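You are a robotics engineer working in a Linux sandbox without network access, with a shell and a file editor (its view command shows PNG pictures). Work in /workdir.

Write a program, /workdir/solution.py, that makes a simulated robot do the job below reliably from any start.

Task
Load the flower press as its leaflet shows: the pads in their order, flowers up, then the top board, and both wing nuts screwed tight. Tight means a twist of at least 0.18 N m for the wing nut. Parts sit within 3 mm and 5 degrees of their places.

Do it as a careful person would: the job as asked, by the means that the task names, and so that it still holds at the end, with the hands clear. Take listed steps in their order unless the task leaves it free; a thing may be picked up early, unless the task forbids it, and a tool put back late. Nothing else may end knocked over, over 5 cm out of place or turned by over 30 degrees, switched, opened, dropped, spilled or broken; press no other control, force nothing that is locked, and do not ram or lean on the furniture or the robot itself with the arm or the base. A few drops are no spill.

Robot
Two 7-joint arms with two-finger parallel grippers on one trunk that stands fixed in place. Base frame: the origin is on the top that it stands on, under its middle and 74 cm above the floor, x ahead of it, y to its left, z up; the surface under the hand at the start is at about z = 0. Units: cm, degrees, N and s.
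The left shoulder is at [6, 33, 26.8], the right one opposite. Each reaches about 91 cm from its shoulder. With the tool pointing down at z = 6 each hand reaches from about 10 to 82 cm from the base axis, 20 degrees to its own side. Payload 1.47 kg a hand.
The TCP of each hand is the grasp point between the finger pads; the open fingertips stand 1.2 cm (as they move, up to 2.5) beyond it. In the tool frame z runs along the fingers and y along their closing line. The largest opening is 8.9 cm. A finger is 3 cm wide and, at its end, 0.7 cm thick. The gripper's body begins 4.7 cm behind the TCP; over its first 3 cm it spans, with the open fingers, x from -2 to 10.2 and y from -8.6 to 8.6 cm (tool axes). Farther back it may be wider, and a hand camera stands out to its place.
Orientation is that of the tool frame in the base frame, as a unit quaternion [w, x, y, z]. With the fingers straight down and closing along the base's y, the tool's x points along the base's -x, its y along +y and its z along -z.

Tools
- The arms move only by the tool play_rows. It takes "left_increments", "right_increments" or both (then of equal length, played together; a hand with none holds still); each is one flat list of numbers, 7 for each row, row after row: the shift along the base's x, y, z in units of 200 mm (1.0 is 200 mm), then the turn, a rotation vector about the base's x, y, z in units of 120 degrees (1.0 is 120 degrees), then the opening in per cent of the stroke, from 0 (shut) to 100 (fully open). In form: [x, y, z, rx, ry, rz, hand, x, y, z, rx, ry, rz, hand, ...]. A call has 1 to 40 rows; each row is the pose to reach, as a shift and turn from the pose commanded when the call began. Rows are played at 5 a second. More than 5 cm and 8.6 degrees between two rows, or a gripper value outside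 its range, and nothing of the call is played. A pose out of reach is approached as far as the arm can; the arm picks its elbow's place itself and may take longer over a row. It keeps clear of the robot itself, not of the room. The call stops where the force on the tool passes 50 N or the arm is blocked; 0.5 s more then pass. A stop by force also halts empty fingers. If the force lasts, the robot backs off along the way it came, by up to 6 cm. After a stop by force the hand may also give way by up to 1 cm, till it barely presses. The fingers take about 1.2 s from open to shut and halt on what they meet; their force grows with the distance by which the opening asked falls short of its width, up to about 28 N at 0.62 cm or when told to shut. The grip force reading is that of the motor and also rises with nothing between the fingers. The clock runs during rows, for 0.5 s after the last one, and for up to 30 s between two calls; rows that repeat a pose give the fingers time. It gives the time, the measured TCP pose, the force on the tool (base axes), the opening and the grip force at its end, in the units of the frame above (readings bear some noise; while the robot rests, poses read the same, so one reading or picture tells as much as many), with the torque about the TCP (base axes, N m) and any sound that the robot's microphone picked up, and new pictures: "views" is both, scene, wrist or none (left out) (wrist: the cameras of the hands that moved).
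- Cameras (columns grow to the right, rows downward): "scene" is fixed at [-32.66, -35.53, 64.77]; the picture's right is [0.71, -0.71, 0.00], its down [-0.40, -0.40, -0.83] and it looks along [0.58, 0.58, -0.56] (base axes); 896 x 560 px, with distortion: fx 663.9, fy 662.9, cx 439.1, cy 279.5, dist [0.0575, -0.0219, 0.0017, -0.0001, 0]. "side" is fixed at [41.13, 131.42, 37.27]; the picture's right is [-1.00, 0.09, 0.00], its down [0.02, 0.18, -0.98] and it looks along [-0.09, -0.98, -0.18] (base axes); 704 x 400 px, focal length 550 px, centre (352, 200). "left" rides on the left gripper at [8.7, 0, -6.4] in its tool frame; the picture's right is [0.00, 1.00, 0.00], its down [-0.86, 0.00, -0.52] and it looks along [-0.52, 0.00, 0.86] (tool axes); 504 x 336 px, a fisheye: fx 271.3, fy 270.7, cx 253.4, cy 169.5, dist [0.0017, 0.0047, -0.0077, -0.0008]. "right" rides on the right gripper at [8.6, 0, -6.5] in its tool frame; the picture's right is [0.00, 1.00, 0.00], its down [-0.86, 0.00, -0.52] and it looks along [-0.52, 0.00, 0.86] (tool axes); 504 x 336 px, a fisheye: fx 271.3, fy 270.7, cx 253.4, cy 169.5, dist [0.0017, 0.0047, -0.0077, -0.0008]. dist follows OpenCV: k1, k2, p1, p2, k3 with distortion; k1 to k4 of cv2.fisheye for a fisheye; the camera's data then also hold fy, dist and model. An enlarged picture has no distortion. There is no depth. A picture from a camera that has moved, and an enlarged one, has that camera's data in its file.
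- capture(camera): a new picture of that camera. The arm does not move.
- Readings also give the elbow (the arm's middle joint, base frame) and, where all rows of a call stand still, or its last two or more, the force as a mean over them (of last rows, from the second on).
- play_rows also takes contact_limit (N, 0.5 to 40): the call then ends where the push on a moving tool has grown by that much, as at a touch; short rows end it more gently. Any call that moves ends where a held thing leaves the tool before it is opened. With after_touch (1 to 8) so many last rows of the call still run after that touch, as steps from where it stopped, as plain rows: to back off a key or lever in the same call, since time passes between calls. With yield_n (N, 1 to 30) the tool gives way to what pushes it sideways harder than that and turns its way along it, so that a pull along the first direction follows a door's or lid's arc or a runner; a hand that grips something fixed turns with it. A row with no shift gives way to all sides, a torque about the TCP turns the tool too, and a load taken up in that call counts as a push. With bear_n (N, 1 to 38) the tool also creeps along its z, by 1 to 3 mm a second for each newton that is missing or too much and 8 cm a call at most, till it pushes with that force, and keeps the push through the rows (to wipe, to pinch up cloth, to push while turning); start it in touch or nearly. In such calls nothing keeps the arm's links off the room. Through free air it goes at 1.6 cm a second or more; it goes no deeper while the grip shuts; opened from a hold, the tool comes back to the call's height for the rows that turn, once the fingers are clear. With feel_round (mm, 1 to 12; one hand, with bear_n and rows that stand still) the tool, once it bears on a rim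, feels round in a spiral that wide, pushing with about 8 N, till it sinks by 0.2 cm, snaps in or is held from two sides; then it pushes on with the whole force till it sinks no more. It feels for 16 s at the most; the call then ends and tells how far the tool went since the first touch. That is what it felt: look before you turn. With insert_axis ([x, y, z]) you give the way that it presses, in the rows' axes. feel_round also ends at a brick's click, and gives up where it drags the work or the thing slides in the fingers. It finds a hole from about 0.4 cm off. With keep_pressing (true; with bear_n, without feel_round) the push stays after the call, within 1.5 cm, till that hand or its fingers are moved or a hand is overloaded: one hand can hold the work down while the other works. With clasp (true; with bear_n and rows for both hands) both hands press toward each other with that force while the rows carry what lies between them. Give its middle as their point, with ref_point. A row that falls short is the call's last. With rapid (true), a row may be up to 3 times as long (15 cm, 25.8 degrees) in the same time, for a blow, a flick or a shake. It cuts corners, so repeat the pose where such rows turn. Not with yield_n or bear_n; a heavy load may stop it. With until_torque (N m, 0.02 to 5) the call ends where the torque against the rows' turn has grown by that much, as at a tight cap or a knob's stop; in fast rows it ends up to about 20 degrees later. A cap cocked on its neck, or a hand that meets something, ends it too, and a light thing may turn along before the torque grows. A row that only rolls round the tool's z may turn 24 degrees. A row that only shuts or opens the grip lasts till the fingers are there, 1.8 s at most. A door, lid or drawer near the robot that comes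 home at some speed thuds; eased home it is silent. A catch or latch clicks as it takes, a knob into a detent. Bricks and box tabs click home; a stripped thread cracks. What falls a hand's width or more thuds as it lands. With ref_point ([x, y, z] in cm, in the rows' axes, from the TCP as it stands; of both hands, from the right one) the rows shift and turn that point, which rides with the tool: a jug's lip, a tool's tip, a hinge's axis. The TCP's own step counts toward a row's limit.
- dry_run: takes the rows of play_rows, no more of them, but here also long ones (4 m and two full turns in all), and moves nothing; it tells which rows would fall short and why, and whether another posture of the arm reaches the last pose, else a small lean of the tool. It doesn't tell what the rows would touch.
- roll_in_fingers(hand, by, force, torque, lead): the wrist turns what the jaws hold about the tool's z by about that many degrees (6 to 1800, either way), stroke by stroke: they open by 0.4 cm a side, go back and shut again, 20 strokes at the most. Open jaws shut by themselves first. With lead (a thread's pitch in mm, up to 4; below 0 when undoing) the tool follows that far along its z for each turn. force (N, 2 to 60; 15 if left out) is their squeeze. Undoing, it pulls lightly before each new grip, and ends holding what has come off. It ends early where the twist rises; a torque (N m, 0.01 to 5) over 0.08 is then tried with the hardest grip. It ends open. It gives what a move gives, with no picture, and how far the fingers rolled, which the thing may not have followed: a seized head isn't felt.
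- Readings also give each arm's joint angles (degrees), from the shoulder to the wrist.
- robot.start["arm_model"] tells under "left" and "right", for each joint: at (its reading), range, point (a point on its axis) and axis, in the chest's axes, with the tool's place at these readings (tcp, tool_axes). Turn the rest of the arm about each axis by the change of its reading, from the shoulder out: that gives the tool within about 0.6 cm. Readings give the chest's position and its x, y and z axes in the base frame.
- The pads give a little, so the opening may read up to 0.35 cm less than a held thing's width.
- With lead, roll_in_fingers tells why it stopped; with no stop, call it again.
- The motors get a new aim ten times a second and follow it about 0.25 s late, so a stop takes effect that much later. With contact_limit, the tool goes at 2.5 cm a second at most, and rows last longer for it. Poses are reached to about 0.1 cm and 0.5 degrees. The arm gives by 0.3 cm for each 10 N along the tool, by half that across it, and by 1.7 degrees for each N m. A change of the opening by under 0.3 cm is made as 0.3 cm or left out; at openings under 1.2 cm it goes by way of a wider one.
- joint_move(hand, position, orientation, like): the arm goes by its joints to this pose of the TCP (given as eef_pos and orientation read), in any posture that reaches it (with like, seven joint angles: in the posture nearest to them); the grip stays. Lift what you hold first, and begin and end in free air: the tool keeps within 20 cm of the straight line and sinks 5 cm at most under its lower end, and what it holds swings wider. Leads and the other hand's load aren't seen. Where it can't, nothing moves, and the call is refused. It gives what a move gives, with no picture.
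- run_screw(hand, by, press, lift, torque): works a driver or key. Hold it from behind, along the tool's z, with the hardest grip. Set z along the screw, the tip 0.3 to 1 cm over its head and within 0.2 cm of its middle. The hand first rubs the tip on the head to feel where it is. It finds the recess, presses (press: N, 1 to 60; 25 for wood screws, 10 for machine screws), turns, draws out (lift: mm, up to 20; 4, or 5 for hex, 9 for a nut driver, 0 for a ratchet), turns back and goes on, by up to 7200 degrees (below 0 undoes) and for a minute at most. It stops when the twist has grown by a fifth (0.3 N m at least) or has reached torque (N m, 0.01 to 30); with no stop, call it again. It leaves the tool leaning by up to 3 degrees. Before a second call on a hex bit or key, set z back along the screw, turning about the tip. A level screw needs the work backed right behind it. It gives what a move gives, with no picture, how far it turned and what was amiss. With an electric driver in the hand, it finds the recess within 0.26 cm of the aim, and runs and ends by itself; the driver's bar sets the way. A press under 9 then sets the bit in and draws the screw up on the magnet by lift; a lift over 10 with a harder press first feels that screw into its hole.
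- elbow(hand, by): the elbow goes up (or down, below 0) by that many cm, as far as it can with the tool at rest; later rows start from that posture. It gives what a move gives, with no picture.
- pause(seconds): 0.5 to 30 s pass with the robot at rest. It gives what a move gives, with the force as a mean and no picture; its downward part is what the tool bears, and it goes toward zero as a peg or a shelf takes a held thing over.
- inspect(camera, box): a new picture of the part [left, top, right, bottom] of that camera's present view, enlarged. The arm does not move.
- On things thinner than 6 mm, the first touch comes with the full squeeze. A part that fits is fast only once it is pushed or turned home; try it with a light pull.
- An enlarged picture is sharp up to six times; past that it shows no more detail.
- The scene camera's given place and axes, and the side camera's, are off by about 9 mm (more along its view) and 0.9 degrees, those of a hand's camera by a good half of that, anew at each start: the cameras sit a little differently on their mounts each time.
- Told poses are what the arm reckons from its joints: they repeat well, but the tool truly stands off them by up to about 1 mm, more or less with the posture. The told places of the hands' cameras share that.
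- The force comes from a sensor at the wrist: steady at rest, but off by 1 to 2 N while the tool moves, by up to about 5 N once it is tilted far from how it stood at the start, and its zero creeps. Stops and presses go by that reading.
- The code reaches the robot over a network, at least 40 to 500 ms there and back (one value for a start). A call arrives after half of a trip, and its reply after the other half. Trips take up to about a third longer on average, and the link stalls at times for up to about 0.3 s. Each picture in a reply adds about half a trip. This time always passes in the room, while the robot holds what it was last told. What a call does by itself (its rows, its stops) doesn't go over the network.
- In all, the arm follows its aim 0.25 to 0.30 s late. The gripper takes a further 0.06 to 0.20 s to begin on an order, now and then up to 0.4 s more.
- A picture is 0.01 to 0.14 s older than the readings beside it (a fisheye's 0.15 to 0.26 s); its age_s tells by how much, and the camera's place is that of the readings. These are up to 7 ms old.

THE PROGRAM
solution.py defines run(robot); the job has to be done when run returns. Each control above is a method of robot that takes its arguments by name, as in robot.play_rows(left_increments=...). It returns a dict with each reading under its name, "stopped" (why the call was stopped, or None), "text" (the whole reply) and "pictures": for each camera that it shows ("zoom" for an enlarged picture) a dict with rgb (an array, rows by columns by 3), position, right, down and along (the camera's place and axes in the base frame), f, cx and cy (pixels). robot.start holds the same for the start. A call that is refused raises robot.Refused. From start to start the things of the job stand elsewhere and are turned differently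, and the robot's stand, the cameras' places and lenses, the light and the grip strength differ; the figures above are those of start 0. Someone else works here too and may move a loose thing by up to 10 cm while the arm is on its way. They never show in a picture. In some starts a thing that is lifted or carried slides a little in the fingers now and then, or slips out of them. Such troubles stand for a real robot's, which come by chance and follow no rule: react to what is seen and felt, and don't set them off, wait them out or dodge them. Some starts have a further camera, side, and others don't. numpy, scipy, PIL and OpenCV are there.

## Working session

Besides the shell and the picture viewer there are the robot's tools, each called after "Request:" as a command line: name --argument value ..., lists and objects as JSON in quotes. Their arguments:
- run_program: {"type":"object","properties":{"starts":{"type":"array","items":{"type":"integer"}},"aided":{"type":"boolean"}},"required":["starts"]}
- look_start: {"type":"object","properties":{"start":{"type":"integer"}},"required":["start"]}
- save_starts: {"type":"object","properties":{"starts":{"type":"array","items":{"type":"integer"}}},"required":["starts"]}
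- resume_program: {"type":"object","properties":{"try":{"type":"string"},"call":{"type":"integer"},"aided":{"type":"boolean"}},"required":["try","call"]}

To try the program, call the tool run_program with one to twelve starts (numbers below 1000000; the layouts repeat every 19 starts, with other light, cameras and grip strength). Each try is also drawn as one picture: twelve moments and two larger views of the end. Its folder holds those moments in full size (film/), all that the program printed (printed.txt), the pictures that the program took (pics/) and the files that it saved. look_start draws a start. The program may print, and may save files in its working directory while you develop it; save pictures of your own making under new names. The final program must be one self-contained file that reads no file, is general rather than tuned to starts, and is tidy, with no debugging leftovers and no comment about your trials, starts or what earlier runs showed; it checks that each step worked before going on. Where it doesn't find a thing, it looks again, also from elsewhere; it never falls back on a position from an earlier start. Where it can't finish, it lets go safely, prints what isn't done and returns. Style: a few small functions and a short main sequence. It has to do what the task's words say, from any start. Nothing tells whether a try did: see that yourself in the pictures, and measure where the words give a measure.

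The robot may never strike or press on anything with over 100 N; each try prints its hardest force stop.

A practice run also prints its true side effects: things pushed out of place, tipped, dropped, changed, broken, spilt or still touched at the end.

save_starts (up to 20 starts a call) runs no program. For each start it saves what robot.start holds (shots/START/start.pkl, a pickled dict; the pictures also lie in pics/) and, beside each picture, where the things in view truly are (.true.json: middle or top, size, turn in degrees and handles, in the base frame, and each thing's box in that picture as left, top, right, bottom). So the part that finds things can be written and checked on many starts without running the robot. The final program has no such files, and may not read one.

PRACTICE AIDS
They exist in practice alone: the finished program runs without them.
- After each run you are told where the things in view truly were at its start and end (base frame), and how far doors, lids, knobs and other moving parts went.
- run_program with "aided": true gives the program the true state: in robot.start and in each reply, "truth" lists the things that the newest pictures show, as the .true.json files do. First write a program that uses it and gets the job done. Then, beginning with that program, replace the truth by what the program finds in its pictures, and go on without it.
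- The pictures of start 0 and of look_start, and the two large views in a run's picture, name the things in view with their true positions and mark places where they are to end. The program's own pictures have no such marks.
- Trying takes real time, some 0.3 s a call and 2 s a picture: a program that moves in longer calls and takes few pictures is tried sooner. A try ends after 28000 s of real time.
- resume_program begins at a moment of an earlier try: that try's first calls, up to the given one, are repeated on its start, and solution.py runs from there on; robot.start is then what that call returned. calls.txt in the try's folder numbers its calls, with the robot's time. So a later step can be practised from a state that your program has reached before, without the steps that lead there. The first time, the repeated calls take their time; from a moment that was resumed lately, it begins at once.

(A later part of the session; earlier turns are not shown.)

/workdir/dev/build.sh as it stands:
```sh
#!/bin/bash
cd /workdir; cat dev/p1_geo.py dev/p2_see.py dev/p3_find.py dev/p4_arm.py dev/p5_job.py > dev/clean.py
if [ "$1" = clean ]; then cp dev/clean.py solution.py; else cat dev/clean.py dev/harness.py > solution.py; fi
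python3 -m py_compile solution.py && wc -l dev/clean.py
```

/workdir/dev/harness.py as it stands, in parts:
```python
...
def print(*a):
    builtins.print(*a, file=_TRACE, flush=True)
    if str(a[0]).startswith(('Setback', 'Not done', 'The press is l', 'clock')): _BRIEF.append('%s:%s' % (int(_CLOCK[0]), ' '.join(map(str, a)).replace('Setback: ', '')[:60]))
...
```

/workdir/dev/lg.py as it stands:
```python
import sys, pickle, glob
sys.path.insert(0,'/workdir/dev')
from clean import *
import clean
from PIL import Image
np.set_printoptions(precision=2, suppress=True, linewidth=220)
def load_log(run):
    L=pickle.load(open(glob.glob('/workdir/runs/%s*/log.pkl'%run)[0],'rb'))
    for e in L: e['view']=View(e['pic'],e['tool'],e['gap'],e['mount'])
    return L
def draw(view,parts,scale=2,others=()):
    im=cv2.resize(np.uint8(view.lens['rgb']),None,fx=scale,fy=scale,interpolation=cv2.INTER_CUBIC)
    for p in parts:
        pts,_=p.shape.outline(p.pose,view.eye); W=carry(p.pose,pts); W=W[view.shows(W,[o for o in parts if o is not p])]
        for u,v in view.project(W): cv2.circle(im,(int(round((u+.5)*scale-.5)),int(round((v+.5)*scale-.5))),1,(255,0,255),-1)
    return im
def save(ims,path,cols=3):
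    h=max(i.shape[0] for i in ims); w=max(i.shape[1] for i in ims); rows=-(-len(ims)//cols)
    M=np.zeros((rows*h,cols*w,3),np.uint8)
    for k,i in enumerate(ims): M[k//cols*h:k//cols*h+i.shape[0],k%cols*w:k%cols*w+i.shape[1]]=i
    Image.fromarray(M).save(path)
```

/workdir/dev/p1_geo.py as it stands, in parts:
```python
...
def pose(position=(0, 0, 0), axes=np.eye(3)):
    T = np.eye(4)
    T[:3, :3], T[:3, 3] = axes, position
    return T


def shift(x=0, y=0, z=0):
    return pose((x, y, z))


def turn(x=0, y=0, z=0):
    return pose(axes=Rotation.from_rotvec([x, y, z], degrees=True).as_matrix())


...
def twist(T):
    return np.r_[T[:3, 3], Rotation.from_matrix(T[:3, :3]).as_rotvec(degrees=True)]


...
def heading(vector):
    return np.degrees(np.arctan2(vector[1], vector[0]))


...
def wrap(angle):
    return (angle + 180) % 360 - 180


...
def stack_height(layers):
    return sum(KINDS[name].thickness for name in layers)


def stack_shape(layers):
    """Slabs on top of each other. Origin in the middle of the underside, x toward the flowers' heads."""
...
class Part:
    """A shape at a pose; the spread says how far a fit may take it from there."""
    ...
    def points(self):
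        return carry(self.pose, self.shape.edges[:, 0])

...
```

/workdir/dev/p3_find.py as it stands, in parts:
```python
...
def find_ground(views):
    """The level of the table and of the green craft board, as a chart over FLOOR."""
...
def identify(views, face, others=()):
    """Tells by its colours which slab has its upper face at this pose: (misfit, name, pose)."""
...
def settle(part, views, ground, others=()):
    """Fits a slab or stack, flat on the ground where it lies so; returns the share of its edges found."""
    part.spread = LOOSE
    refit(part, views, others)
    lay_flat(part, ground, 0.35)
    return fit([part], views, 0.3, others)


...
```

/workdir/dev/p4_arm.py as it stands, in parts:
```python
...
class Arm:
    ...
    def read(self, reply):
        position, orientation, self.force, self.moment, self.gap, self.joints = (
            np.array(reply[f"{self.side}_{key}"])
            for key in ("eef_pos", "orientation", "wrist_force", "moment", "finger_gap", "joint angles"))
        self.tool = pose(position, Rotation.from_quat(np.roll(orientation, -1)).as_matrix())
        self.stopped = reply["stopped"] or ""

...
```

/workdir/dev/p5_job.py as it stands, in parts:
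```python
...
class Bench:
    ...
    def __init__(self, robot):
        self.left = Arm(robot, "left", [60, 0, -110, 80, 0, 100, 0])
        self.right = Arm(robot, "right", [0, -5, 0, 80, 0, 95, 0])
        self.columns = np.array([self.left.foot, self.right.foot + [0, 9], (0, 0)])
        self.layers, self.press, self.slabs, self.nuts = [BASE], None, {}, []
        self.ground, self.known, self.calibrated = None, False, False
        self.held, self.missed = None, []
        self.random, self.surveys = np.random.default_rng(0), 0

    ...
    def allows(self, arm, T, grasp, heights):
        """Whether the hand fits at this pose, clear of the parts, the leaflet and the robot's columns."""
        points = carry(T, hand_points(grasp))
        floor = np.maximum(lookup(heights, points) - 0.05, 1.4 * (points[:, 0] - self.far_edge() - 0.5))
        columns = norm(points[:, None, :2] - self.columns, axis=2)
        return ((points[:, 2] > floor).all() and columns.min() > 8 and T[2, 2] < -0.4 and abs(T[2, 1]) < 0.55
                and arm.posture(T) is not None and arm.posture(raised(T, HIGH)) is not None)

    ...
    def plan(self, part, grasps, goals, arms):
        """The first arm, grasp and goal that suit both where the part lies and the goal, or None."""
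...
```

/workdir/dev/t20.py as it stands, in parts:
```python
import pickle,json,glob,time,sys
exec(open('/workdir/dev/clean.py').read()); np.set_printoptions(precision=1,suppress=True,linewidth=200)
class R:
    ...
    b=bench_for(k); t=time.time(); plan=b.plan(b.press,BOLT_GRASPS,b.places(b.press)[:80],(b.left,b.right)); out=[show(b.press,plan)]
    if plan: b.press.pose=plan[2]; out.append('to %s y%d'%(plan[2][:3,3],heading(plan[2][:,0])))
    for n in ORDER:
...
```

```bash
cd /workdir && cat > dev/ed.py <<'EOF'
def sub(f,a,b,n=1):
    f='/workdir/dev/'+{'1':'p1_geo.py','2':'p2_see.py','3':'p3_find.py','4':'p4_arm.py','5':'p5_job.py','h':'harness.py'}.get(str(f),str(f))
    s=open(f).read(); assert s.count(a)==n,(f,a,s.count(a)); open(f,'w').write(s.replace(a,b))
EOF
cd dev && python3 - <<'EOF'
from ed import sub
sub(5,'''        self.columns = np''','''        self.right.model["range"][1, 0] = -24  # keeps this elbow from swinging back toward the wall
        self.columns = np''')
EOF
./build.sh && python3 t20.py | cut -c1-250
```

```text
1111 dev/clean.py
[35.1 67.7 45. ] [-0.  0. -1.] [-0.1  0.  -0. ]
[ 51.5 -33.   49.8] [ 0.2  0.  -1. ] [ 0.  -0.   0.1]
0 1.6s pres:l[  7.4   5.5 -11.8] to [ 28. -18.   0.] y-90 butt:ok corn:ok dog :ok plai:ok top :ok wing:l[-0.   2.7  0. ][ 14.6 -11.6   0.8] wing:l[0.  2.7 0. ][22.1 -3.1  1.6]
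1 1.6s pres:l[-7.4  5.5 23.5] to [ 34. -22.   0.] y119 butt:l[-0.   2.3  0. ] corn:l[-0.   2.3  0. ] dog :l[-0.   2.3  0. ] plai:NONE top :l[-0.   2.3  0. ] wing:l[0.  2.7 0. ][24.7  9.6  1.6] wing:l[0.  2.7 0. ][41.2 -3.4  0.8]
2 1.7s pres:l[  7.4   5.5 -11.8] to [ 32. -24.   0.] y180 butt:ok corn:ok dog :ok plai:ok top :ok wing:l[0.  2.7 0. ][ 20.5 -12.5   0.8] wing:l[0.  2.7 0. ][22.3 -0.6  1.6]
3 1.6s pres:l[-7.4  5.5 -0. ] to [ 32. -24.   0.] y180 butt:ok corn:ok dog :ok plai:ok top :ok wing:l[-0.   2.7  0. ][ 15.8 -12.    0.8] wing:l[0.  2.7 0. ][22.  -3.6  1.6]
4 1.7s pres:l[ 7.4  5.5 11.8] to [34. -8.  0.] y-149 butt:ok corn:ok dog :ok plai:ok top :ok wing:l[0.  2.7 0. ][25.   6.5  1.6] wing:l[0.  2.7 0. ][25.3  0.1  0.8]
5 1.4s pres:l[-7.4  5.5 -0. ] to [ 34. -20.   0.] y0 butt:ok corn:ok dog :NONE plai:ok top :ok wing:l[0.  2.7 0. ][24.9 -9.2  0.8] wing:l[-0.   2.7  0. ][35.2 -9.6  0.8]
6 1.6s pres:l[  7.4   5.5 -11.8] to [ 34. -18.   0.] y-90 butt:ok corn:ok dog :ok plai:ok top :ok wing:l[0.  2.7 0. ][20.   2.6  1.6] wing:l[0.  2.7 0. ][21.3 -3.6  0.8]
7 1.5s pres:l[  7.4   5.5 -11.8] to [ 34. -24.   0.] y0 butt:ok corn:ok dog :ok plai:ok top :ok wing:NONE[11.4 -5.8  1. ] wing:NONE[ 17.  -11.5   0.8]
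8 1.6s pres:l[-7.4  5.5 23.5] to [ 32. -12.   0.] y-30 butt:ok corn:ok dog :ok plai:ok top :ok wing:l[ -1.4   4.1 -30. ][19.9 18.2  1.6] wing:l[0.  2.7 0. ][20.1  2.4  0.8]
9 1.6s pres:l[  7.4   5.5 -11.8] to [ 34. -20.   0.] y0 butt:ok corn:ok dog :ok plai:ok top :ok wing:l[0.  2.7 0. ][21.3  7.7  1.6] wing:l[0.  2.7 0. ][21.2 -5.3  0.8]
10 1.7s pres:l[  7.4   5.5 -11.8] to [ 32. -18.   0.] y-59 butt:ok corn:ok dog :ok plai:ok top :l[ 0.7  2.6 20. ] wing:l[0.  2.7 0. ][24.2  9.8  1.6] wing:l[0.  2.7 0. ][23.  -1.9  0.8]
11 1.6s pres:l[ -7.4   5.5 -11.8] to [ 34. -24.   0.] y0 butt:ok corn:ok dog :ok plai:ok top :ok wing:l[0.  2.7 0. ][42.4 -0.8  1.6] wing:l[0.  3.9 0. ][12.7 -0.7  0.9]
12 1.6s pres:l[  7.4   5.5 -11.8] to [ 34. -16.   0.] y0 butt:ok corn:ok dog :ok plai:ok top :ok wing:l[0.  2.7 0. ][18.5 10.   1.6] wing:l[0.  2.7 0. ][17.6 -9.   0.8]
13 1.5s pres:l[ 7.4  5.5 -0. ] to [ 26. -14.   0.] y-59 butt:ok corn:ok dog :ok plai:ok top :ok wing:l[0.  2.7 0. ][27.1 11.4  1.6] wing:l[0.  2.7 0. ][ 34.7 -10.4   0.8]
14 1.5s pres:l[-7.4  5.5 23.5] to [ 34. -12.   0.] y-149 butt:ok corn:ok dog :ok plai:ok top :l[2.  2.3 0. ] wing:l[ 1.4  4.1 30. ][13.   6.4  0.8] wing:NONE[13.5 12.2  1.2]
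15 1.5s pres:r[-7.4  5.5 23.5] to [ 28. -14.   0.] y119 butt:l[-0.   2.3  0. ] corn:l[-0.   2.3  0. ] dog :NONE plai:l[-0.   2.3  0. ] top :l[-0.   2.3  0. ] wing:l[0.  2.7 0. ][25.8  5.9  0.8] wing:l[ -1.4   4.1 -30. ][21.1 19.5  1.6]
16 1.5s pres:l[ -7.4   5.5 -11.8] to [ 34. -22.   0.] y180 butt:ok corn:ok dog :ok plai:ok top :ok wing:l[0.  2.7 0. ][22.2 11.2  1.6] wing:l[0.  2.7 0. ][ 37.3 -11.7   0.8]
17 1.4s pres:l[-7.4  5.5 23.5] to [ 34. -12.   0.] y180 butt:ok corn:ok dog :ok plai:ok top :ok wing:l[0.  2.7 0. ][22.7  1.5  0.8] wing:l[0.  3.9 0. ][23.3  9.5  1.2]
18 1.5s pres:l[  7.4   5.5 -11.8] to [ 34. -22.   0.] y0 butt:ok corn:ok dog :ok plai:ok top :ok wing:l[0.  2.7 0. ][20.1 -8.3  0.8] wing:l[0.  2.7 0. ][19.  10.   1.6]
```

```bash
cd /workdir/dev && python3 - <<'EOF'
from ed import sub
sub(5,'''self.right.foot + [0, 9], (0, 0)])''','''self.right.foot, (0, 0)])
        self.right_shoulder = np.r_[self.right.foot + [0, 8], robot.start["chest position"][2]]''')
sub(5,'''        columns = norm(points[:, None, :2] - self.columns, axis=2)
        return ((points[:, 2] > floor).all() and columns.min() > 8 and T[2, 2] < -0.4 and abs(T[2, 1]) < 0.55
''','''        clear = (norm(points[:, None, :2] - self.columns, axis=2).min() > 8
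                 and norm(points - self.right_shoulder, axis=1).min() > 10)
        return ((points[:, 2] > floor).all() and clear and T[2, 2] < -0.4 and abs(T[2, 1]) < 0.55
''')
sub('t20.py',"b.press.pose=plan[2]; out","b.press.pose=plan[2]@turn(z=180*(plan[2][0,0]<0)); out")
EOF
./build.sh && python3 t20.py | cut -c1-250 | grep -E "NONE|^5 "
```

```text
1113 dev/clean.py
5 1.4s pres:l[-7.4  5.5 -0. ] to [ 34. -20.   0.] y0 butt:ok corn:ok dog :NONE plai:ok top :ok wing:l[0.  2.7 0. ][24.9 -9.2  0.8] wing:l[-0.   2.7  0. ][35.2 -9.6  0.8]
7 1.4s pres:l[  7.4   5.5 -11.8] to [ 34. -24.   0.] y-30 butt:ok corn:ok dog :ok plai:ok top :ok wing:NONE[11.4 -5.8  1. ] wing:l[0.  2.7 0. ][ 17.  -11.5   0.8]
14 1.4s pres:l[-7.4  5.5 23.5] to [ 34. -12.   0.] y-149 butt:ok corn:ok dog :ok plai:ok top :l[2.  2.3 0. ] wing:l[ 1.4  4.1 30. ][13.   6.4  0.8] wing:NONE[13.5 12.2  1.2]
```

Request:
run_program --starts '[19,26,34,24,21,23]' --aided true

```text
start 19: the program ran to its end; ended at 2697 s after 1393 calls; force stops 0; side effects: none; picture: runs/011_start19/film.png
truly, at the start (base frame, cm): press base middle [18.3, 18.9, 4.8], turned -90.0 degrees; buttercup pad middle [33.7, 8.4, 1.3], turned 0.0 degrees; cornflower pad middle [33.7, 35.4, 1.3], turned 0.0 degrees; dog rose pad middle [33.7, 17.4, 1.3], turned 0.0 degrees; plain pad middle [33.7, 26.4, 1.3], turned 0.0 degrees; top board middle [38.3, -7.7, 1.2], turned -84.0 degrees; wing nut middle [14.6, -11.6, 1.1], turned -155.0 degrees; wing nut middle [22.1, -3.1, 1.9], turned 19.0 degrees; leaflet middle [55.4, 17.9, 13.3], turned -90.0 degrees; craft board middle [28.8, 17.8, 0.4], turned -90.0 degrees; welcome sign middle [61.7, -21.4, 2.5], turned -90.0 degrees
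truly, at the end (base frame, cm): press base middle [30.2, 3.8, 4.8], turned -4.0 degrees; buttercup pad middle [30.3, 3.8, 2.8], turned -4.0 degrees; cornflower pad middle [30.2, 3.8, 3.7], turned -4.0 degrees; dog rose pad middle [30.3, 3.7, 4.6], turned -4.0 degrees; plain pad middle [30.2, 3.7, 5.5], turned -4.0 degrees; top board middle [30.2, 3.8, 6.6], turned -4.0 degrees; wing nut middle [22.8, 4.3, 8.3], turned 169.0 degrees; wing nut middle [37.6, 3.3, 8.3], turned 26.0 degrees; craft board middle [28.8, 17.8, 0.4], turned -90.0 degrees; leaflet middle [55.4, 17.9, 13.3], turned -90.0 degrees; welcome sign middle [61.7, -21.4, 2.5], turned -90.0 degrees
216:the press is not to be seen as it should be | 253:the press is not to be seen as it should be | 353:the press is not to be seen as it should be | 390:the press is not to be seen as it should be | 425:the press is not to be seen as it should be | ... | 2201:the press is not to be seen as it should be | 2696:The press is loaded and tight. | 2696:clock 2696.5 cpu 314

start 26: the program ran to its end; ended at 1907 s after 1188 calls; force stops 0; side effects: none; picture: runs/011_start26/film.png
truly, at the start (base frame, cm): press base middle [18.3, 18.9, 4.8], turned -90.0 degrees; buttercup pad middle [33.7, 8.4, 1.3], turned 0.0 degrees; cornflower pad middle [34.0, 37.5, 1.3], turned 0.0 degrees; dog rose pad middle [33.7, 17.4, 1.3], turned 0.0 degrees; plain pad middle [33.7, 26.4, 1.3], turned 0.0 degrees; top board middle [31.4, -8.1, 1.2], turned 147.0 degrees; wing nut middle [11.6, -5.7, 0.8], turned 107.0 degrees; wing nut middle [17.0, -11.5, 1.1], turned -52.0 degrees; leaflet middle [55.4, 17.9, 13.3], turned -90.0 degrees; craft board middle [28.8, 17.8, 0.4], turned -90.0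 degrees; welcome sign middle [61.7, -21.4, 2.5], turned -90.0 degrees
truly, at the end (base frame, cm): press base middle [34.7, -23.8, 4.0], turned -31.0 degrees; buttercup pad middle [34.8, -23.7, 2.1], turned -31.0 degrees; cornflower pad middle [34.8, -23.7, 2.9], turned -31.0 degrees; dog rose pad middle [34.8, -23.7, 3.8], turned -31.0 degrees; plain pad middle [34.8, -23.7, 4.7], turned -31.0 degrees; top board middle [34.7, -23.7, 5.8], turned -31.0 degrees; wing nut middle [11.6, -5.7, 0.8], turned 107.0 degrees; wing nut middle [28.3, -20.0, 7.7], turned -90.0 degrees; welcome sign middle [61.7, -21.4, 2.5], turned -90.0 degrees; ironing basket middle [51.7, -51.1, 4.5], turned 0.0 degrees
191:the fingers missed the dog rose pad | 266:the press is not to be seen as it should be | 347:the press is not to be seen as it should be | 378:the press is not to be seen as it should be | 449:the press is not to be seen as it should be | ... | 1901:no hand gets at the wing nut | 1906:Not done: start the second wing nut, tighten the first wing  | 1906:clock 1906.7 cpu 281

start 34: the program ran to its end; ended at 1599 s after 910 calls; force stops 0; side effects: none; picture: runs/011_start34/film.png
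truly, at the start (base frame, cm): press base middle [17.6, 33.2, 4.5], turned 98.0 degrees; buttercup pad middle [38.7, 23.4, 1.3], turned 0.0 degrees; cornflower pad middle [38.7, 50.4, 1.3], turned 0.0 degrees; dog rose pad middle [38.7, 32.4, 1.3], turned 0.0 degrees; plain pad middle [38.7, 41.4, 1.3], turned 0.0 degrees; top board middle [37.8, 5.5, 1.1], turned 80.0 degrees; wing nut middle [25.8, 5.9, 1.1], turned -125.0 degrees; wing nut middle [21.1, 19.5, 1.9], turned 73.0 degrees; craft board middle [33.8, 32.8, 0.4], turned -90.0 degrees; leaflet middle [59.9, 31.2, 13.3], turned -90.0 degrees; welcome sign middle [66.7, -6.4, 2.5], turned -90.0 degrees
truly, at the end (base frame, cm): press base middle [30.5, -15.8, 4.0], turned -166.0 degrees; buttercup pad middle [30.6, -15.9, 2.1], turned 14.0 degrees; cornflower pad middle [30.6, -15.8, 2.9], turned 14.0 degrees; dog rose pad middle [30.6, -15.8, 3.8], turned 14.0 degrees; plain pad middle [30.6, -15.8, 4.7], turned 14.0 degrees; top board middle [30.6, -15.8, 5.8], turned 14.0 degrees; wing nut middle [23.3, -17.7, 7.7], turned -91.0 degrees; wing nut middle [22.5, 19.1, 1.9], turned 78.0 degrees; craft board middle [33.8, 32.8, 0.4], turned -90.0 degrees; leaflet middle [59.9, 31.2, 13.3], turned -90.0 degrees
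112:the press is not to be seen as it should be | 272:the press is not to be seen as it should be | 355:the press is not to be seen as it should be | 438:the press is not to be seen as it should be | 594:no hand gets at the wing nut | ... | 1579:the bolt is not where it should be | 1598:Not done: start the second wing nut, tighten the first wing  | 1598:clock 1598.4 cpu 187

start 24: the program ran to its end; ended at 1506 s after 783 calls; force stops 0; side effects: none; picture: runs/011_start24/film.png
truly, at the start (base frame, cm): press base middle [15.5, -10.5, 4.4], turned -75.0 degrees; buttercup pad middle [33.7, 8.4, 1.3], turned 0.0 degrees; cornflower pad middle [33.7, 35.4, 1.3], turned 0.0 degrees; dog rose pad middle [14.4, 18.4, 1.3], turned 50.0 degrees; plain pad middle [33.7, 26.4, 1.3], turned 0.0 degrees; top board middle [33.7, -0.6, 1.4], turned 0.0 degrees; wing nut middle [24.9, -9.2, 1.1], turned 86.0 degrees; wing nut middle [35.2, -9.6, 1.1], turned 135.0 degrees; leaflet middle [55.4, 17.9, 13.3], turned -90.0 degrees; craft board middle [28.8, 17.8, 0.4], turned -90.0 degrees; welcome sign middle [61.7, -21.4, 2.5], turned -90.0 degrees
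truly, at the end (base frame, cm): press base middle [30.0, 4.2, 4.8], turned -3.0 degrees; buttercup pad middle [30.0, 4.2, 2.8], turned -3.0 degrees; cornflower pad middle [29.9, 4.2, 3.7], turned -3.0 degrees; dog rose pad middle [30.0, 4.2, 4.6], turned -2.0 degrees; plain pad middle [30.0, 4.2, 5.5], turned -2.0 degrees; top board middle [30.0, 4.1, 6.6], turned -3.0 degrees; wing nut middle [37.3, 3.8, 8.3], turned -55.0 degrees; wing nut middle [22.6, 4.5, 8.3], turned -60.0 degrees; craft board middle [28.8, 17.8, 0.4], turned -90.0 degrees; leaflet middle [55.4, 17.9, 13.3], turned -90.0 degrees; welcome sign middle [61.7, -21.4, 2.5], turned -90.0 degrees
176:the left arm fell short: stopped (left hand): the held thing | 292:the dog rose pad slipped from the fingers | 450:the hand met something over the dog rose pad | 564:the press is not to be seen as it should be | 630:stopped in row 4 (left hand): the held thing left the tool;  | 708:the top board does not lie on the press | 1506:The press is loaded and tight. | 1506:clock 1506.0 cpu 112

start 21: the program ran to its end; ended at 1312 s after 809 calls; force stops 0; side effects: none; picture: runs/011_start21/film.png
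truly, at the start (base frame, cm): press base middle [13.0, 17.4, 4.5], turned -35.0 degrees; buttercup pad middle [33.4, 7.9, 1.3], turned -2.0 degrees; cornflower pad middle [34.2, 34.9, 1.3], turned -2.0 degrees; dog rose pad middle [33.7, 16.9, 1.3], turned -2.0 degrees; plain pad middle [33.9, 25.9, 1.3], turned -2.0 degrees; top board middle [36.0, -13.1, 0.6], turned 16.0 degrees; wing nut middle [20.5, -12.5, 1.1], turned -35.0 degrees; wing nut middle [22.3, -0.6, 1.9], turned 74.0 degrees; leaflet middle [55.4, 17.9, 13.3], turned -90.0 degrees; craft board middle [28.7, 17.5, 0.4], turned -92.0 degrees; welcome sign middle [61.7, -21.4, 2.5], turned -90.0 degrees
truly, at the end (base frame, cm): press base middle [31.9, -23.3, 4.0], turned -171.0 degrees; buttercup pad middle [32.0, -23.4, 2.1], turned 9.0 degrees; cornflower pad middle [32.0, -23.2, 2.9], turned 9.0 degrees; dog rose pad middle [32.0, -23.2, 3.8], turned 9.0 degrees; plain pad middle [32.0, -23.2, 4.7], turned -171.0 degrees; top board middle [32.0, -23.2, 5.8], turned 9.0 degrees; wing nut middle [24.6, -24.4, 7.5], turned -76.0 degrees; wing nut middle [22.3, -0.6, 1.9], turned 74.0 degrees; welcome sign middle [61.7, -21.4, 2.5], turned -90.0 degrees; ironing basket middle [51.7, -51.1, 4.5], turned 0.0 degrees
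253:the press is not to be seen as it should be | 327:the press is not to be seen as it should be | 394:the fingers missed the wing nut | 564:the press is not to be seen as it should be | 659:the press is not to be seen as it should be | ... | 1306:the press is not to be seen as it should be | 1312:Not done: start the first wing nut, start the second wing nu | 1312:clock 1312.1 cpu 137

start 23: the program ran to its end; ended at 1970 s after 1126 calls; force stops 1, the hardest at 50 N; side effects: none; picture: runs/011_start23/film.png
truly, at the start (base frame, cm): press base middle [18.8, 17.8, 4.7], turned -92.0 degrees; buttercup pad middle [38.2, 19.1, 1.3], turned 0.0 degrees; cornflower pad middle [38.1, 46.1, 1.3], turned 0.0 degrees; dog rose pad middle [38.2, 28.1, 1.3], turned 0.0 degrees; plain pad middle [38.1, 37.1, 1.3], turned 0.0 degrees; top board middle [38.3, 10.1, 1.4], turned 0.0 degrees; wing nut middle [25.0, 6.5, 1.9], turned 0.0 degrees; wing nut middle [25.3, 0.1, 1.1], turned -108.0 degrees; welcome sign middle [66.7, -11.4, 2.5], turned -90.0 degrees; craft board middle [33.2, 28.5, 0.4], turned -90.0 degrees; leaflet middle [60.4, 27.9, 13.3], turned -90.0 degrees
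truly, at the end (base frame, cm): press base middle [32.0, -15.9, 4.0], turned -180.0 degrees; buttercup pad middle [32.1, -16.0, 2.0], turned 0.0 degrees; cornflower pad middle [32.0, -16.0, 2.9], turned 0.0 degrees; dog rose pad middle [32.0, -16.0, 3.8], turned 0.0 degrees; plain pad middle [32.0, -16.0, 4.7], turned 0.0 degrees; top board middle [32.0, -16.0, 5.8], turned 0.0 degrees; wing nut middle [39.4, -15.9, 7.7], turned 76.0 degrees; wing nut middle [24.6, -16.0, 7.5], turned 100.0 degrees; welcome sign middle [66.7, -11.4, 2.5], turned -90.0 degrees; ironing basket middle [56.7, -41.1, 4.5], turned 0.0 degrees
129:the hand met something over the buttercup pad | 186:stopped in row 1 (left hand): the force on the tool passed i | 440:the press is not to be seen as it should be | 518:the press is not to be seen as it should be | 587:the bolt is not where it should be | ... | 1901:the press is not to be seen as it should be | 1970:Not done: tighten the first wing nut, tighten the second win | 1970:clock 1970.0 cpu 197
```

```bash
cd /workdir; for s in 19 26 34 24 21 23; do echo "== $s"; grep -E "^Setback" runs/011_start$s/trace.txt | cut -c1-90 | sort | uniq -c; done; grep -v "^   \." runs/011_start19/trace.txt | cut -c1-200 | head -70
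```

```text
== 19
      1 Setback: no wing nut sits on the bolt
      1 Setback: the bolt is not where it should be
     26 Setback: the press is not to be seen as it should be
      3 Setback: the wing nut is not where it was
== 26
      9 Setback: no hand gets at the wing nut
      2 Setback: the bolt is not where it should be
      1 Setback: the fingers missed the dog rose pad
      1 Setback: the hand met something over the wing nut
      8 Setback: the press is not to be seen as it should be
      1 Setback: the wing nut is not where it should be
      7 Setback: the wing nut is not where it was
== 34
      1 Setback: a wing nut is not in sight
      1 Setback: no hand gets at the wing nut
      7 Setback: the bolt is not where it should be
      4 Setback: the press is not to be seen as it should be
      3 Setback: the wing nut is not where it was
== 24
      1 Setback: stopped in row 4 (left hand): the held thing left the tool; the commanded pose is
      1 Setback: the dog rose pad slipped from the fingers
      1 Setback: the hand met something over the dog rose pad
      1 Setback: the left arm fell short: stopped (left hand): the held thing left the tool; the c
      1 Setback: the press is not to be seen as it should be
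      1 Setback: the top board does not lie on the press
== 21
      1 Setback: the fingers missed the wing nut
     13 Setback: the press is not to be seen as it should be
== 23
      1 Setback: no hand gets at the wing nut
      1 Setback: stopped in row 1 (left hand): the force on the tool passed its limit at 50 N (the
      1 Setback: the bolt is not where it should be
      1 Setback: the hand met something over the buttercup pad
     12 Setback: the press is not to be seen as it should be
33.0 calibrate [3.0s] 0.75
33.0 appraise_press [0.2s] 1 0.76 press [18.28 18.82  4.8 ] y90 t0 F err [-0.02 -0.08  0.  ] y-0.1 t0
50.0 find_nut [0.2s] [ 15.  -11.4   1.3] -> wing n [ 14.48 -11.69   1.1 ] y25 t0 err [-0.12 -0.09  0.  ] y0.3 t0
54.6 find_nut [0.2s] [22.  -3.4  1.3] -> wing n [22.   -3.23  1.92] y20 t1 err [-0.1  -0.13  0.02] y0.7 t0
54.6 survey [9.9s] mount [-0.08  0.61  0.58  0.26 -0.07 -0.06] layers 1
      press [18.28 18.82  4.8 ] y90 t0 F err [-0.02 -0.08  0.  ] y-0.1 t0
      plain  [33.65 26.28  1.26] y-0 t2 err [-0.05 -0.12 -0.04] y-0.0 t0
      top bo [38.25 -7.69  1.16] y-84 t4 err [-0.05  0.01 -0.04] y0.2 t4
      dog ro [33.65 17.29  1.25] y-0 t0 err [-0.05 -0.11 -0.05] y-0.1 t0
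      cornfl [33.67 35.2   1.23] y-0 t1 err [-0.03 -0.2  -0.07] y-0.1 t0
      butter [33.64  8.3   1.25] y-0 t0 err [-0.06 -0.1  -0.05] y-0.1 t0
      wing n [ 14.48 -11.69   1.1 ] y25 t0 err [-0.12 -0.09  0.  ] y0.3 t0
      wing n [22.   -3.23  1.92] y20 t1 err [-0.1  -0.13  0.02] y0.7 t0
54.6 plan [0.1s] press left grasp [ -7.4    0.     5.49  11.77 -11.77  89.44] w0.8 goal [ 28. -24.   0.] y120 t0
64.4 look_again [0.1s] press [18.26 18.9   4.8 ] y90 t0 F err [-0.04  0.   -0.  ] y-0.2 t0
87.5 set_out_base [0.4s] ==> False {}
116.4 appraise_press [1.1s] 1 0.70 press [ 28.1  -23.89   4.  ] y120 t0 F err [-0.    0.01 -0.  ] y-0.3 t0
132.4 find_nut [0.2s] [ 14.8 -11.4   1.3] -> wing n [ 14.48 -11.65   1.1 ] y25 t0 err [-0.12 -0.05  0.  ] y0.3 t0
137.6 find_nut [0.2s] [22.  -3.4  1.3] -> wing n [21.96 -3.2   1.91] y19 t0 err [-0.14 -0.1   0.01] y0.2 t0
137.6 survey [9.7s] mount [-0.08  0.61  0.58  0.26 -0.07 -0.06] layers 1
      press [ 28.1  -23.89   4.  ] y120 t0 F err [-0.    0.01 -0.  ] y-0.3 t0
      plain  [33.65 26.27  1.27] y-0 t2 err [-0.05 -0.13 -0.03] y-0.2 t0
      top bo [38.25 -7.71  1.14] y-84 t4 err [-0.05 -0.01 -0.06] y0.1 t4
      cornfl [33.69 35.2   1.21] y-0 t0 err [-0.01 -0.2  -0.09] y-0.1 t0
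      dog ro [33.65 17.3   1.23] y-0 t1 err [-0.05 -0.1  -0.07] y-0.0 t0
      butter [33.64  8.31  1.23] y-0 t0 err [-0.06 -0.09 -0.07] y-0.1 t0
      wing n [ 14.48 -11.65   1.1 ] y25 t0 err [-0.12 -0.05  0.  ] y0.3 t0
      wing n [21.96 -3.2   1.91] y19 t0 err [-0.14 -0.1   0.01] y0.2 t0
137.6 set_out_base [0.0s] ==> True {}
137.6 plan [0.2s] buttercup pad left grasp [ 0.    0.    2.28 -0.    0.    0.  ] w5.6 goal [ 28.1  -23.89   1.6 ] y-60 t0
145.9 look_again [0.1s] butter [33.6   8.23  1.25] y-0 t0 F err [-0.1  -0.17 -0.05] y-0.1 t0
169.7 thread_slab [0.1s] True grip [-0.05  0.13  2.33 -0.12 -0.58  0.26] press press [ 28.06 -23.9    4.  ] y-61 t0 F err [-0.14 -0.   -0.  ] y0.3 t0
176.5 appraise_press [0.1s] 2 0.80 press [ 28.12 -23.86   4.  ] y-61 t0 F err [-0.08  0.04 -0.  ] y0.1 t0
176.5 load [0.6s] ==> True {'name': 'buttercup pad'}
176.5 plan [0.3s] cornflower pad left grasp [ 0.    0.    2.28 -0.    0.    0.  ] w5.6 goal [ 28.12 -23.86   2.5 ] y-61 t0
185.6 look_again [0.1s] cornfl [33.59 35.21  1.25] y-0 t0 F err [-0.11 -0.19 -0.05] y-0.2 t0
209.4 thread_slab [0.1s] True grip [-0.05  0.15  2.3  -0.31 -0.34 -0.02] press press [ 28.13 -23.85   4.  ] y-61 t0 F err [-0.07 -0.05  0.  ] y0.0 t0
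Setback: the press is not to be seen as it should be
Setback: the press is not to be seen as it should be
293.6 appraise_press [1.3s] 3 0.55 press [ 28.24 -23.78   4.  ] y-61 t0 F err [ 0.04  0.02 -0.  ] y0.1 t0
293.6 appraise_press [1.3s] 3 0.55 press [ 28.24 -23.78   4.  ] y-61 t0 F err [ 0.04  0.02 -0.  ] y0.1 t0
309.8 find_nut [0.1s] [ 14.8 -11.4   1.3] -> wing n [ 14.47 -11.64   1.12] y26 t1 err [-0.13 -0.04  0.02] y1.1 t0
314.9 find_nut [0.2s] [22.  -3.4  1.3] -> wing n [21.96 -3.21  1.91] y19 t1 err [-0.14 -0.11  0.01] y0.4 t0
314.9 survey [9.7s] mount [-0.08  0.61  0.58  0.26 -0.07 -0.06] layers 3
      press [ 28.24 -23.78   4.  ] y-61 t0 F err [ 0.04  0.02 -0.  ] y0.1 t0
      plain  [33.63 26.24  1.32] y-0 t2 err [-0.07 -0.16  0.02] y-0.0 t0
      top bo [38.21 -7.67  1.18] y-84 t4 err [-0.09  0.03 -0.02] y0.2 t4
      dog ro [33.63 17.29  1.26] y-0 t0 err [-0.07 -0.11 -0.04] y-0.1 t0
      wing n [ 14.47 -11.64   1.12] y26 t1 err [-0.13 -0.04  0.02] y1.1 t0
      wing n [21.96 -3.21  1.91] y19 t1 err [-0.14 -0.11  0.01] y0.4 t0
314.9 load [0.0s] ==> True {'name': 'cornflower pad'}
314.9 plan [0.2s] dog rose pad left grasp [ 0.    0.    2.28 -0.    0.    0.  ] w5.6 goal [ 28.24 -23.78   3.4 ] y-61 t0
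323.1 look_again [0.1s] dog ro [33.6  17.23  1.25] y-0 t0 F err [-0.1  -0.17 -0.05] y-0.2 t0
347.0 thread_slab [0.1s] True grip [-0.08  0.15  2.33 -0.12 -0.23  0.18] press press [ 28.21 -23.81   4.  ] y-61 t0 F err [-0.09 -0.01 -0.  ] y-0.1 t0
Setback: the press is not to be seen as it should be
Setback: the press is not to be seen as it should be
Setback: the press is not to be seen as it should be
461.4 appraise_press [1.5s] 4 0.64 press [ 28.26 -23.86   4.  ] y-61 t0 F err [-0.04 -0.06 -0.  ] y0.1 t0
476.8 find_nut [0.2s] [ 15.  -11.6   1.3] -> wing n [ 14.46 -11.66   1.1 ] y25 t0 err [-0.14 -0.06  0.  ] y0.2 t0
481.2 find_nut [0.2s] [22.  -3.4  1.3] -> wing n [21.97 -3.21  1.91] y19 t1 err [-0.13 -0.11  0.01] y0.0 t0
481.2 survey [9.0s] mount [-0.08  0.61  0.58  0.26 -0.07 -0.06] layers 4
      press [ 28.26 -23.86   4.  ] y-61 t0 F err [-0.04 -0.06 -0.  ] y0.1 t0
      top bo [38.23 -7.7   1.14] y-84 t4 err [-0.07  0.   -0.06] y0.2 t4
      plain  [33.62 26.26  1.28] y-0 t2 err [-0.08 -0.14 -0.02] y-0.1 t0
      wing n [ 14.46 -11.66   1.1 ] y25 t0 err [-0.14 -0.06  0.  ] y0.2 t0
      wing n [21.97 -3.21  1.91] y19 t1 err [-0.13 -0.11  0.01] y0.0 t0
481.2 load [0.0s] ==> True {'name': 'dog rose pad'}
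481.2 plan [0.2s] plain pad left grasp [ 0.    0.    2.28 -0.    0.    0.  ] w5.6 goal [ 28.26 -23.86   4.3 ] y-61 t0
489.8 look_again [0.1s] plain  [33.6  26.21  1.25] y-0 t0 F err [-0.1  -0.19 -0.05] y-0.1 t0
513.1 thread_slab [0.1s] True grip [-0.01  0.16  2.31 -0.42 -0.42  0.33] press press [ 28.25 -23.82   4.  ] y-61 t0 F err [-0.05 -0.02 -0.  ] y0.2 t0
```

```bash
cd /workdir && cat > dev/t31.py <<'EOF'
from lg import *
def ground_of(L):
    vs=[e['view'] for e in L[:5]]
    for v in vs: v.mount=L[-1]['mount']
    return find_ground(vs)
def true_press(e):
    th={t['name']:t for t in e['truth']}
    b=th.get(BASE)
    if not b: return None,None
    layers=[BASE]
    for n in ORDER:
        if n in th and norm(np.array(th[n]['centre'][:2])-b['centre'][:2])<.6: layers.append(n)
    yaw=b['yaw']
    if len(layers)>1 and abs(wrap(th[layers[1]]['yaw']-yaw))>90: yaw+=180
    return layers,pose(b['centre'])@turn(z=yaw)@shift(z=-4)
if __name__=='__main__':
  ims=[]
  for s in (19,26,34,24,21,23):
    L=load_log('011_start%d'%s); g=ground_of(L)
    for i,e in enumerate(L):
        if 'check_press' in e['tag']:
            layers,T=true_press(e); v=e['view']
            if T is None: print(s,i,'no base'); continue
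            p=Part('press',stack_shape(layers),T); sh=settle(p,[v],g); mis,name,top=identify([v],p.pose@shift(z=stack_height(layers)))
            print(s,i,len(layers),'%.2f'%sh,name,'%.2f'%mis,twist(inv(T)@p.pose),'rel yaw %d'%wrap(heading(v.tool[:,0])-heading(T[:,0])),'z %.1f'%v.tool[2,3])
            if sh<.55 and len(ims)<6 and s in(19,21,23): ims.append(draw(v,[p],2)[50:600,200:850])
  save(ims,'/workdir/v/a.png',3)
EOF
cd dev && python3 t31.py
```

```text
19 17 2 0.81 buttercup pad 0.07 [-0.08 -0.05 -0.    0.   -0.    0.14] rel yaw 0 z 16.9
19 20 3 0.75 cornflower pad 0.05 [-0.29  0.03 -0.22  1.24  2.73 -0.21] rel yaw 0 z 17.0
19 35 4 0.74 dog rose pad 0.05 [-0.42  0.14 -0.34  1.72  4.37  0.62] rel yaw 0 z 17.0
19 54 5 0.82 plain pad 0.03 [-0.5   0.23 -0.41  2.01  5.03  0.73] rel yaw 0 z 17.0
19 93 6 0.78 top board 0.08 [-0.05 -0.82 -0.08 -7.74  4.01 -0.35] rel yaw 0 z 17.0
19 120 6 0.79 top board 0.08 [-0.32 -0.21 -0.28 -0.16  4.37 -0.09] rel yaw 0 z 17.8
19 142 6 0.77 top board 0.09 [-0.16  0.41 -0.19  4.46  2.54 -0.05] rel yaw -22 z 17.0
19 156 6 0.81 top board 0.03 [ 0.15 -0.47  0.29 -6.41 -0.03 -0.28] rel yaw 156 z 17.0
19 166 6 0.73 top board 0.02 [ 0.16 -0.23 -0.76  2.49 -0.38  0.52] rel yaw 146 z 17.0
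19 175 6 0.93 top board 0.03 [ 0.29 -0.64  0.39 -8.5  -0.68 -0.27] rel yaw 149 z 17.0
19 220 6 0.71 top board 0.08 [-0.3   0.16 -0.25  1.86  3.62 -0.22] rel yaw -7 z 16.9
19 242 6 0.79 top board 0.08 [-0.37 -0.02 -0.32  0.63  4.9  -0.68] rel yaw 0 z 17.0
19 252 6 0.74 top board 0.09 [-0.01  0.34 -0.41  3.45 -0.78 -0.66] rel yaw -31 z 17.8
19 270 6 0.73 top board 0.08 [-0.12 -0.22 -0.   -0.    0.   -0.24] rel yaw 8 z 17.8
19 272 6 0.73 top board 0.10 [ 0.02  0.37 -0.39  3.48 -0.47 -0.02] rel yaw -31 z 17.8
26 17 2 0.74 buttercup pad 0.07 [ 0.12  0.16 -0.    0.   -0.   -0.32] rel yaw 0 z 17.0
26 20 3 0.68 cornflower pad 0.08 [-0.02  0.18 -0.   -0.    0.   -0.3 ] rel yaw 0 z 17.0
26 31 4 0.74 dog rose pad 0.08 [-0.44  0.28 -0.43  1.22  5.56  0.3 ] rel yaw 0 z 17.0
26 41 5 0.84 plain pad 0.06 [-0.45  0.42 -0.49  2.23  5.67  0.56] rel yaw 0 z 17.0
26 55 6 0.77 top board 0.07 [-0.82  0.64 -0.74  4.25  6.52  0.05] rel yaw 0 z 17.0
26 164 6 0.79 top board 0.07 [-0.06  0.2  -0.    0.   -0.    0.24] rel yaw -59 z 17.0
34 21 2 0.85 buttercup pad 0.04 [ 0.06  0.11  0.   -0.   -0.    0.1 ] rel yaw 0 z 17.0
34 24 3 0.84 cornflower pad 0.07 [ 0.08  0.07 -0.    0.   -0.    0.05] rel yaw 0 z 17.0
34 27 4 0.73 dog rose pad 0.08 [-0.12 -0.43  0.22 -7.28  4.32  0.55] rel yaw 0 z 17.0
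34 37 5 0.70 plain pad 0.05 [-0.25  0.15 -0.32  0.92  4.64 -0.2 ] rel yaw 0 z 17.0
34 47 6 0.77 top board 0.06 [ 0.11  0.11 -0.    0.   -0.   -0.42] rel yaw 0 z 17.0
34 58 6 0.81 top board 0.06 [ 0.25  0.12  0.   -0.   -0.    0.5 ] rel yaw -103 z 17.0
24 17 2 0.90 buttercup pad 0.05 [ 0.09  0.06  0.    0.    0.   -0.25] rel yaw 0 z 17.0
24 28 3 0.92 cornflower pad 0.07 [ 0.05  0.01 -0.   -0.   -0.   -0.34] rel yaw 0 z 17.1
24 52 4 0.86 dog rose pad 0.06 [ 0.02 -0.04 -0.   -0.    0.   -0.3 ] rel yaw 0 z 17.0
24 56 5 0.87 plain pad 0.03 [-0.13 -0.21 -0.1  -1.85  2.37  0.55] rel yaw 0 z 17.0
24 73 6 0.85 top board 0.06 [-0.34 -0.05 -0.28 -0.03  2.96 -0.36] rel yaw 0 z 17.0
24 86 6 0.88 top board 0.07 [-0.    0.11 -0.    0.   -0.    0.35] rel yaw -83 z 17.0
24 90 6 0.87 top board 0.11 [-0.02  0.12 -0.    0.   -0.   -0.23] rel yaw -83 z 17.0
24 100 6 0.69 top board 0.10 [ 0.07  0.09 -0.    0.   -0.    0.08] rel yaw -82 z 17.8
24 102 6 0.86 top board 0.12 [ 0.03  0.28 -0.12  1.65  1.47  0.52] rel yaw -72 z 17.8
24 120 6 0.83 top board 0.08 [ 0.14  0.02  0.    0.   -0.    0.64] rel yaw 94 z 17.8
21 17 2 0.85 buttercup pad 0.04 [-0.05 -0.19  0.   -0.   -0.   -0.28] rel yaw 0 z 17.0
21 20 3 0.75 cornflower pad 0.05 [-0.1  -0.06  0.    0.   -0.   -0.33] rel yaw 0 z 17.0
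21 23 4 0.70 dog rose pad 0.04 [-0.07 -0.05  0.    0.   -0.   -0.37] rel yaw 0 z 17.0
21 26 5 0.81 plain pad 0.03 [-0.63  0.07 -0.35  0.84  6.4   0.12] rel yaw 0 z 16.9
21 36 6 0.75 top board 0.05 [-0.51  0.14 -0.27  1.75  6.28 -0.11] rel yaw 0 z 17.0
21 57 6 0.79 top board 0.07 [-0.27  0.14 -0.61 -6.01  2.72  1.42] rel yaw -95 z 17.0
21 65 6 0.79 top board 0.08 [ 0.07 -0.02  0.02 -5.24 -1.21 -0.47] rel yaw -81 z 16.9
21 74 6 0.78 top board 0.08 [ 0.1  -0.06 -0.05 -5.41 -1.22 -0.15] rel yaw -85 z 17.0
21 82 6 0.79 top board 0.08 [-0.12 -0.02 -0.08 -5.35  0.94  0.03] rel yaw -83 z 16.9
21 91 6 0.76 top board 0.08 [-0.01  0.   -0.02 -5.32 -0.31 -0.3 ] rel yaw -83 z 17.0
21 101 6 0.80 top board 0.07 [ 0.17 -0.02 -0.1  -5.47 -2.42 -1.06] rel yaw -85 z 17.1
21 110 6 0.79 top board 0.08 [ 0.13 -0.04 -0.13 -5.5  -2.27 -0.67] rel yaw -84 z 16.9
21 120 6 0.80 top board 0.07 [ 0.25 -0.01 -0.04 -5.35 -2.13 -1.35] rel yaw -86 z 17.0
21 130 6 0.79 top board 0.08 [ 0.11 -0.09 -0.03 -5.31 -0.92 -0.34] rel yaw -87 z 17.0
21 140 6 0.77 top board 0.08 [-0.03 -0.06  0.09 -5.08  1.08  0.89] rel yaw -87 z 17.0
21 150 6 0.79 top board 0.07 [ 0.2  -0.02 -0.13 -5.63 -2.68 -1.56] rel yaw -92 z 17.0
23 40 2 0.90 buttercup pad 0.03 [-0.13 -0.1   0.    0.   -0.   -0.4 ] rel yaw 0 z 17.0
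23 43 3 0.86 cornflower pad 0.06 [-0.14 -0.1   0.    0.    0.   -0.41] rel yaw 0 z 17.0
23 46 4 0.81 dog rose pad 0.04 [-0.13 -0.21  0.   -0.    0.   -0.66] rel yaw 0 z 17.0
23 49 5 0.84 plain pad 0.02 [-0.47 -0.28 -0.18 -2.25  3.85  0.41] rel yaw 0 z 17.0
23 60 6 0.84 top board 0.02 [-0.58 -0.25 -0.22 -1.52  4.16  0.21] rel yaw 0 z 17.0
23 81 6 0.80 top board 0.05 [-0.06 -0.04  0.    0.   -0.   -0.05] rel yaw -103 z 17.0
23 93 6 0.85 top board 0.07 [-0.12 -0.04  0.    0.   -0.   -0.51] rel yaw -102 z 17.0
23 103 6 0.81 top board 0.07 [-0.02 -0.16 -0.   -0.    0.    0.12] rel yaw 80 z 17.0
23 112 6 0.79 top board 0.08 [ 0.   -0.21 -0.   -0.    0.   -0.06] rel yaw 74 z 17.0
23 121 6 0.82 top board 0.08 [ 0.02 -0.17 -0.   -0.    0.   -0.32] rel yaw 74 z 17.0
23 130 6 0.74 top board 0.12 [-0.34 -0.67 -0.66  2.89  4.17 -1.68] rel yaw 74 z 17.0
23 139 6 0.74 top board 0.13 [-0.04 -0.48 -0.31  2.7   3.54 -1.72] rel yaw 74 z 17.0
23 148 6 0.75 top board 0.13 [ 0.01 -0.53 -0.36  2.79  2.54 -0.72] rel yaw 74 z 17.0
23 157 6 0.76 top board 0.12 [-0.03 -0.57 -0.44  3.03  2.67 -1.05] rel yaw 74 z 17.0
23 166 6 0.81 top board 0.09 [ 0.02 -0.17 -0.   -0.    0.   -0.11] rel yaw 74 z 17.0
23 175 6 0.82 top board 0.10 [ 0.01 -0.19 -0.   -0.    0.   -0.07] rel yaw 74 z 17.0
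23 184 6 0.73 top board 0.11 [-0.33 -0.67 -0.66  2.45  5.92 -2.49] rel yaw 74 z 17.0Traceback (most recent call last):
  File "/workdir/dev/t31.py", line 27, in <module>
    save(ims,'/workdir/v/a.png',3)
    ~~~~^^^^^^^^^^^^^^^^^^^^^^^^^^
  File "/workdir/dev/lg.py", line 18, in save
    h=max(i.shape[0] for i in ims); w=max(i.shape[1] for i in ims); rows=-(-len(ims)//cols)
ValueError: max() iterable argument is empty
```

```bash
cd /workdir/dev && cat > t32.py <<'EOF'
from t31 import *
ims=[]
for s,idx in ((19,(35,93)),(21,(26,65)),(23,(60,130))):
    L=load_log('011_start%d'%s); g=ground_of(L)
    for i in idx:
        e=L[i]; layers,T=true_press(e); v=e['view']
        p=Part('press',stack_shape(layers),T); sh=settle(p,[v],g)
        ims.append(draw(v,[p],2)[0:560,200:860])
save(ims,'/workdir/v/a.png',3)
EOF
python3 t32.py
```

```text
(no output)
```

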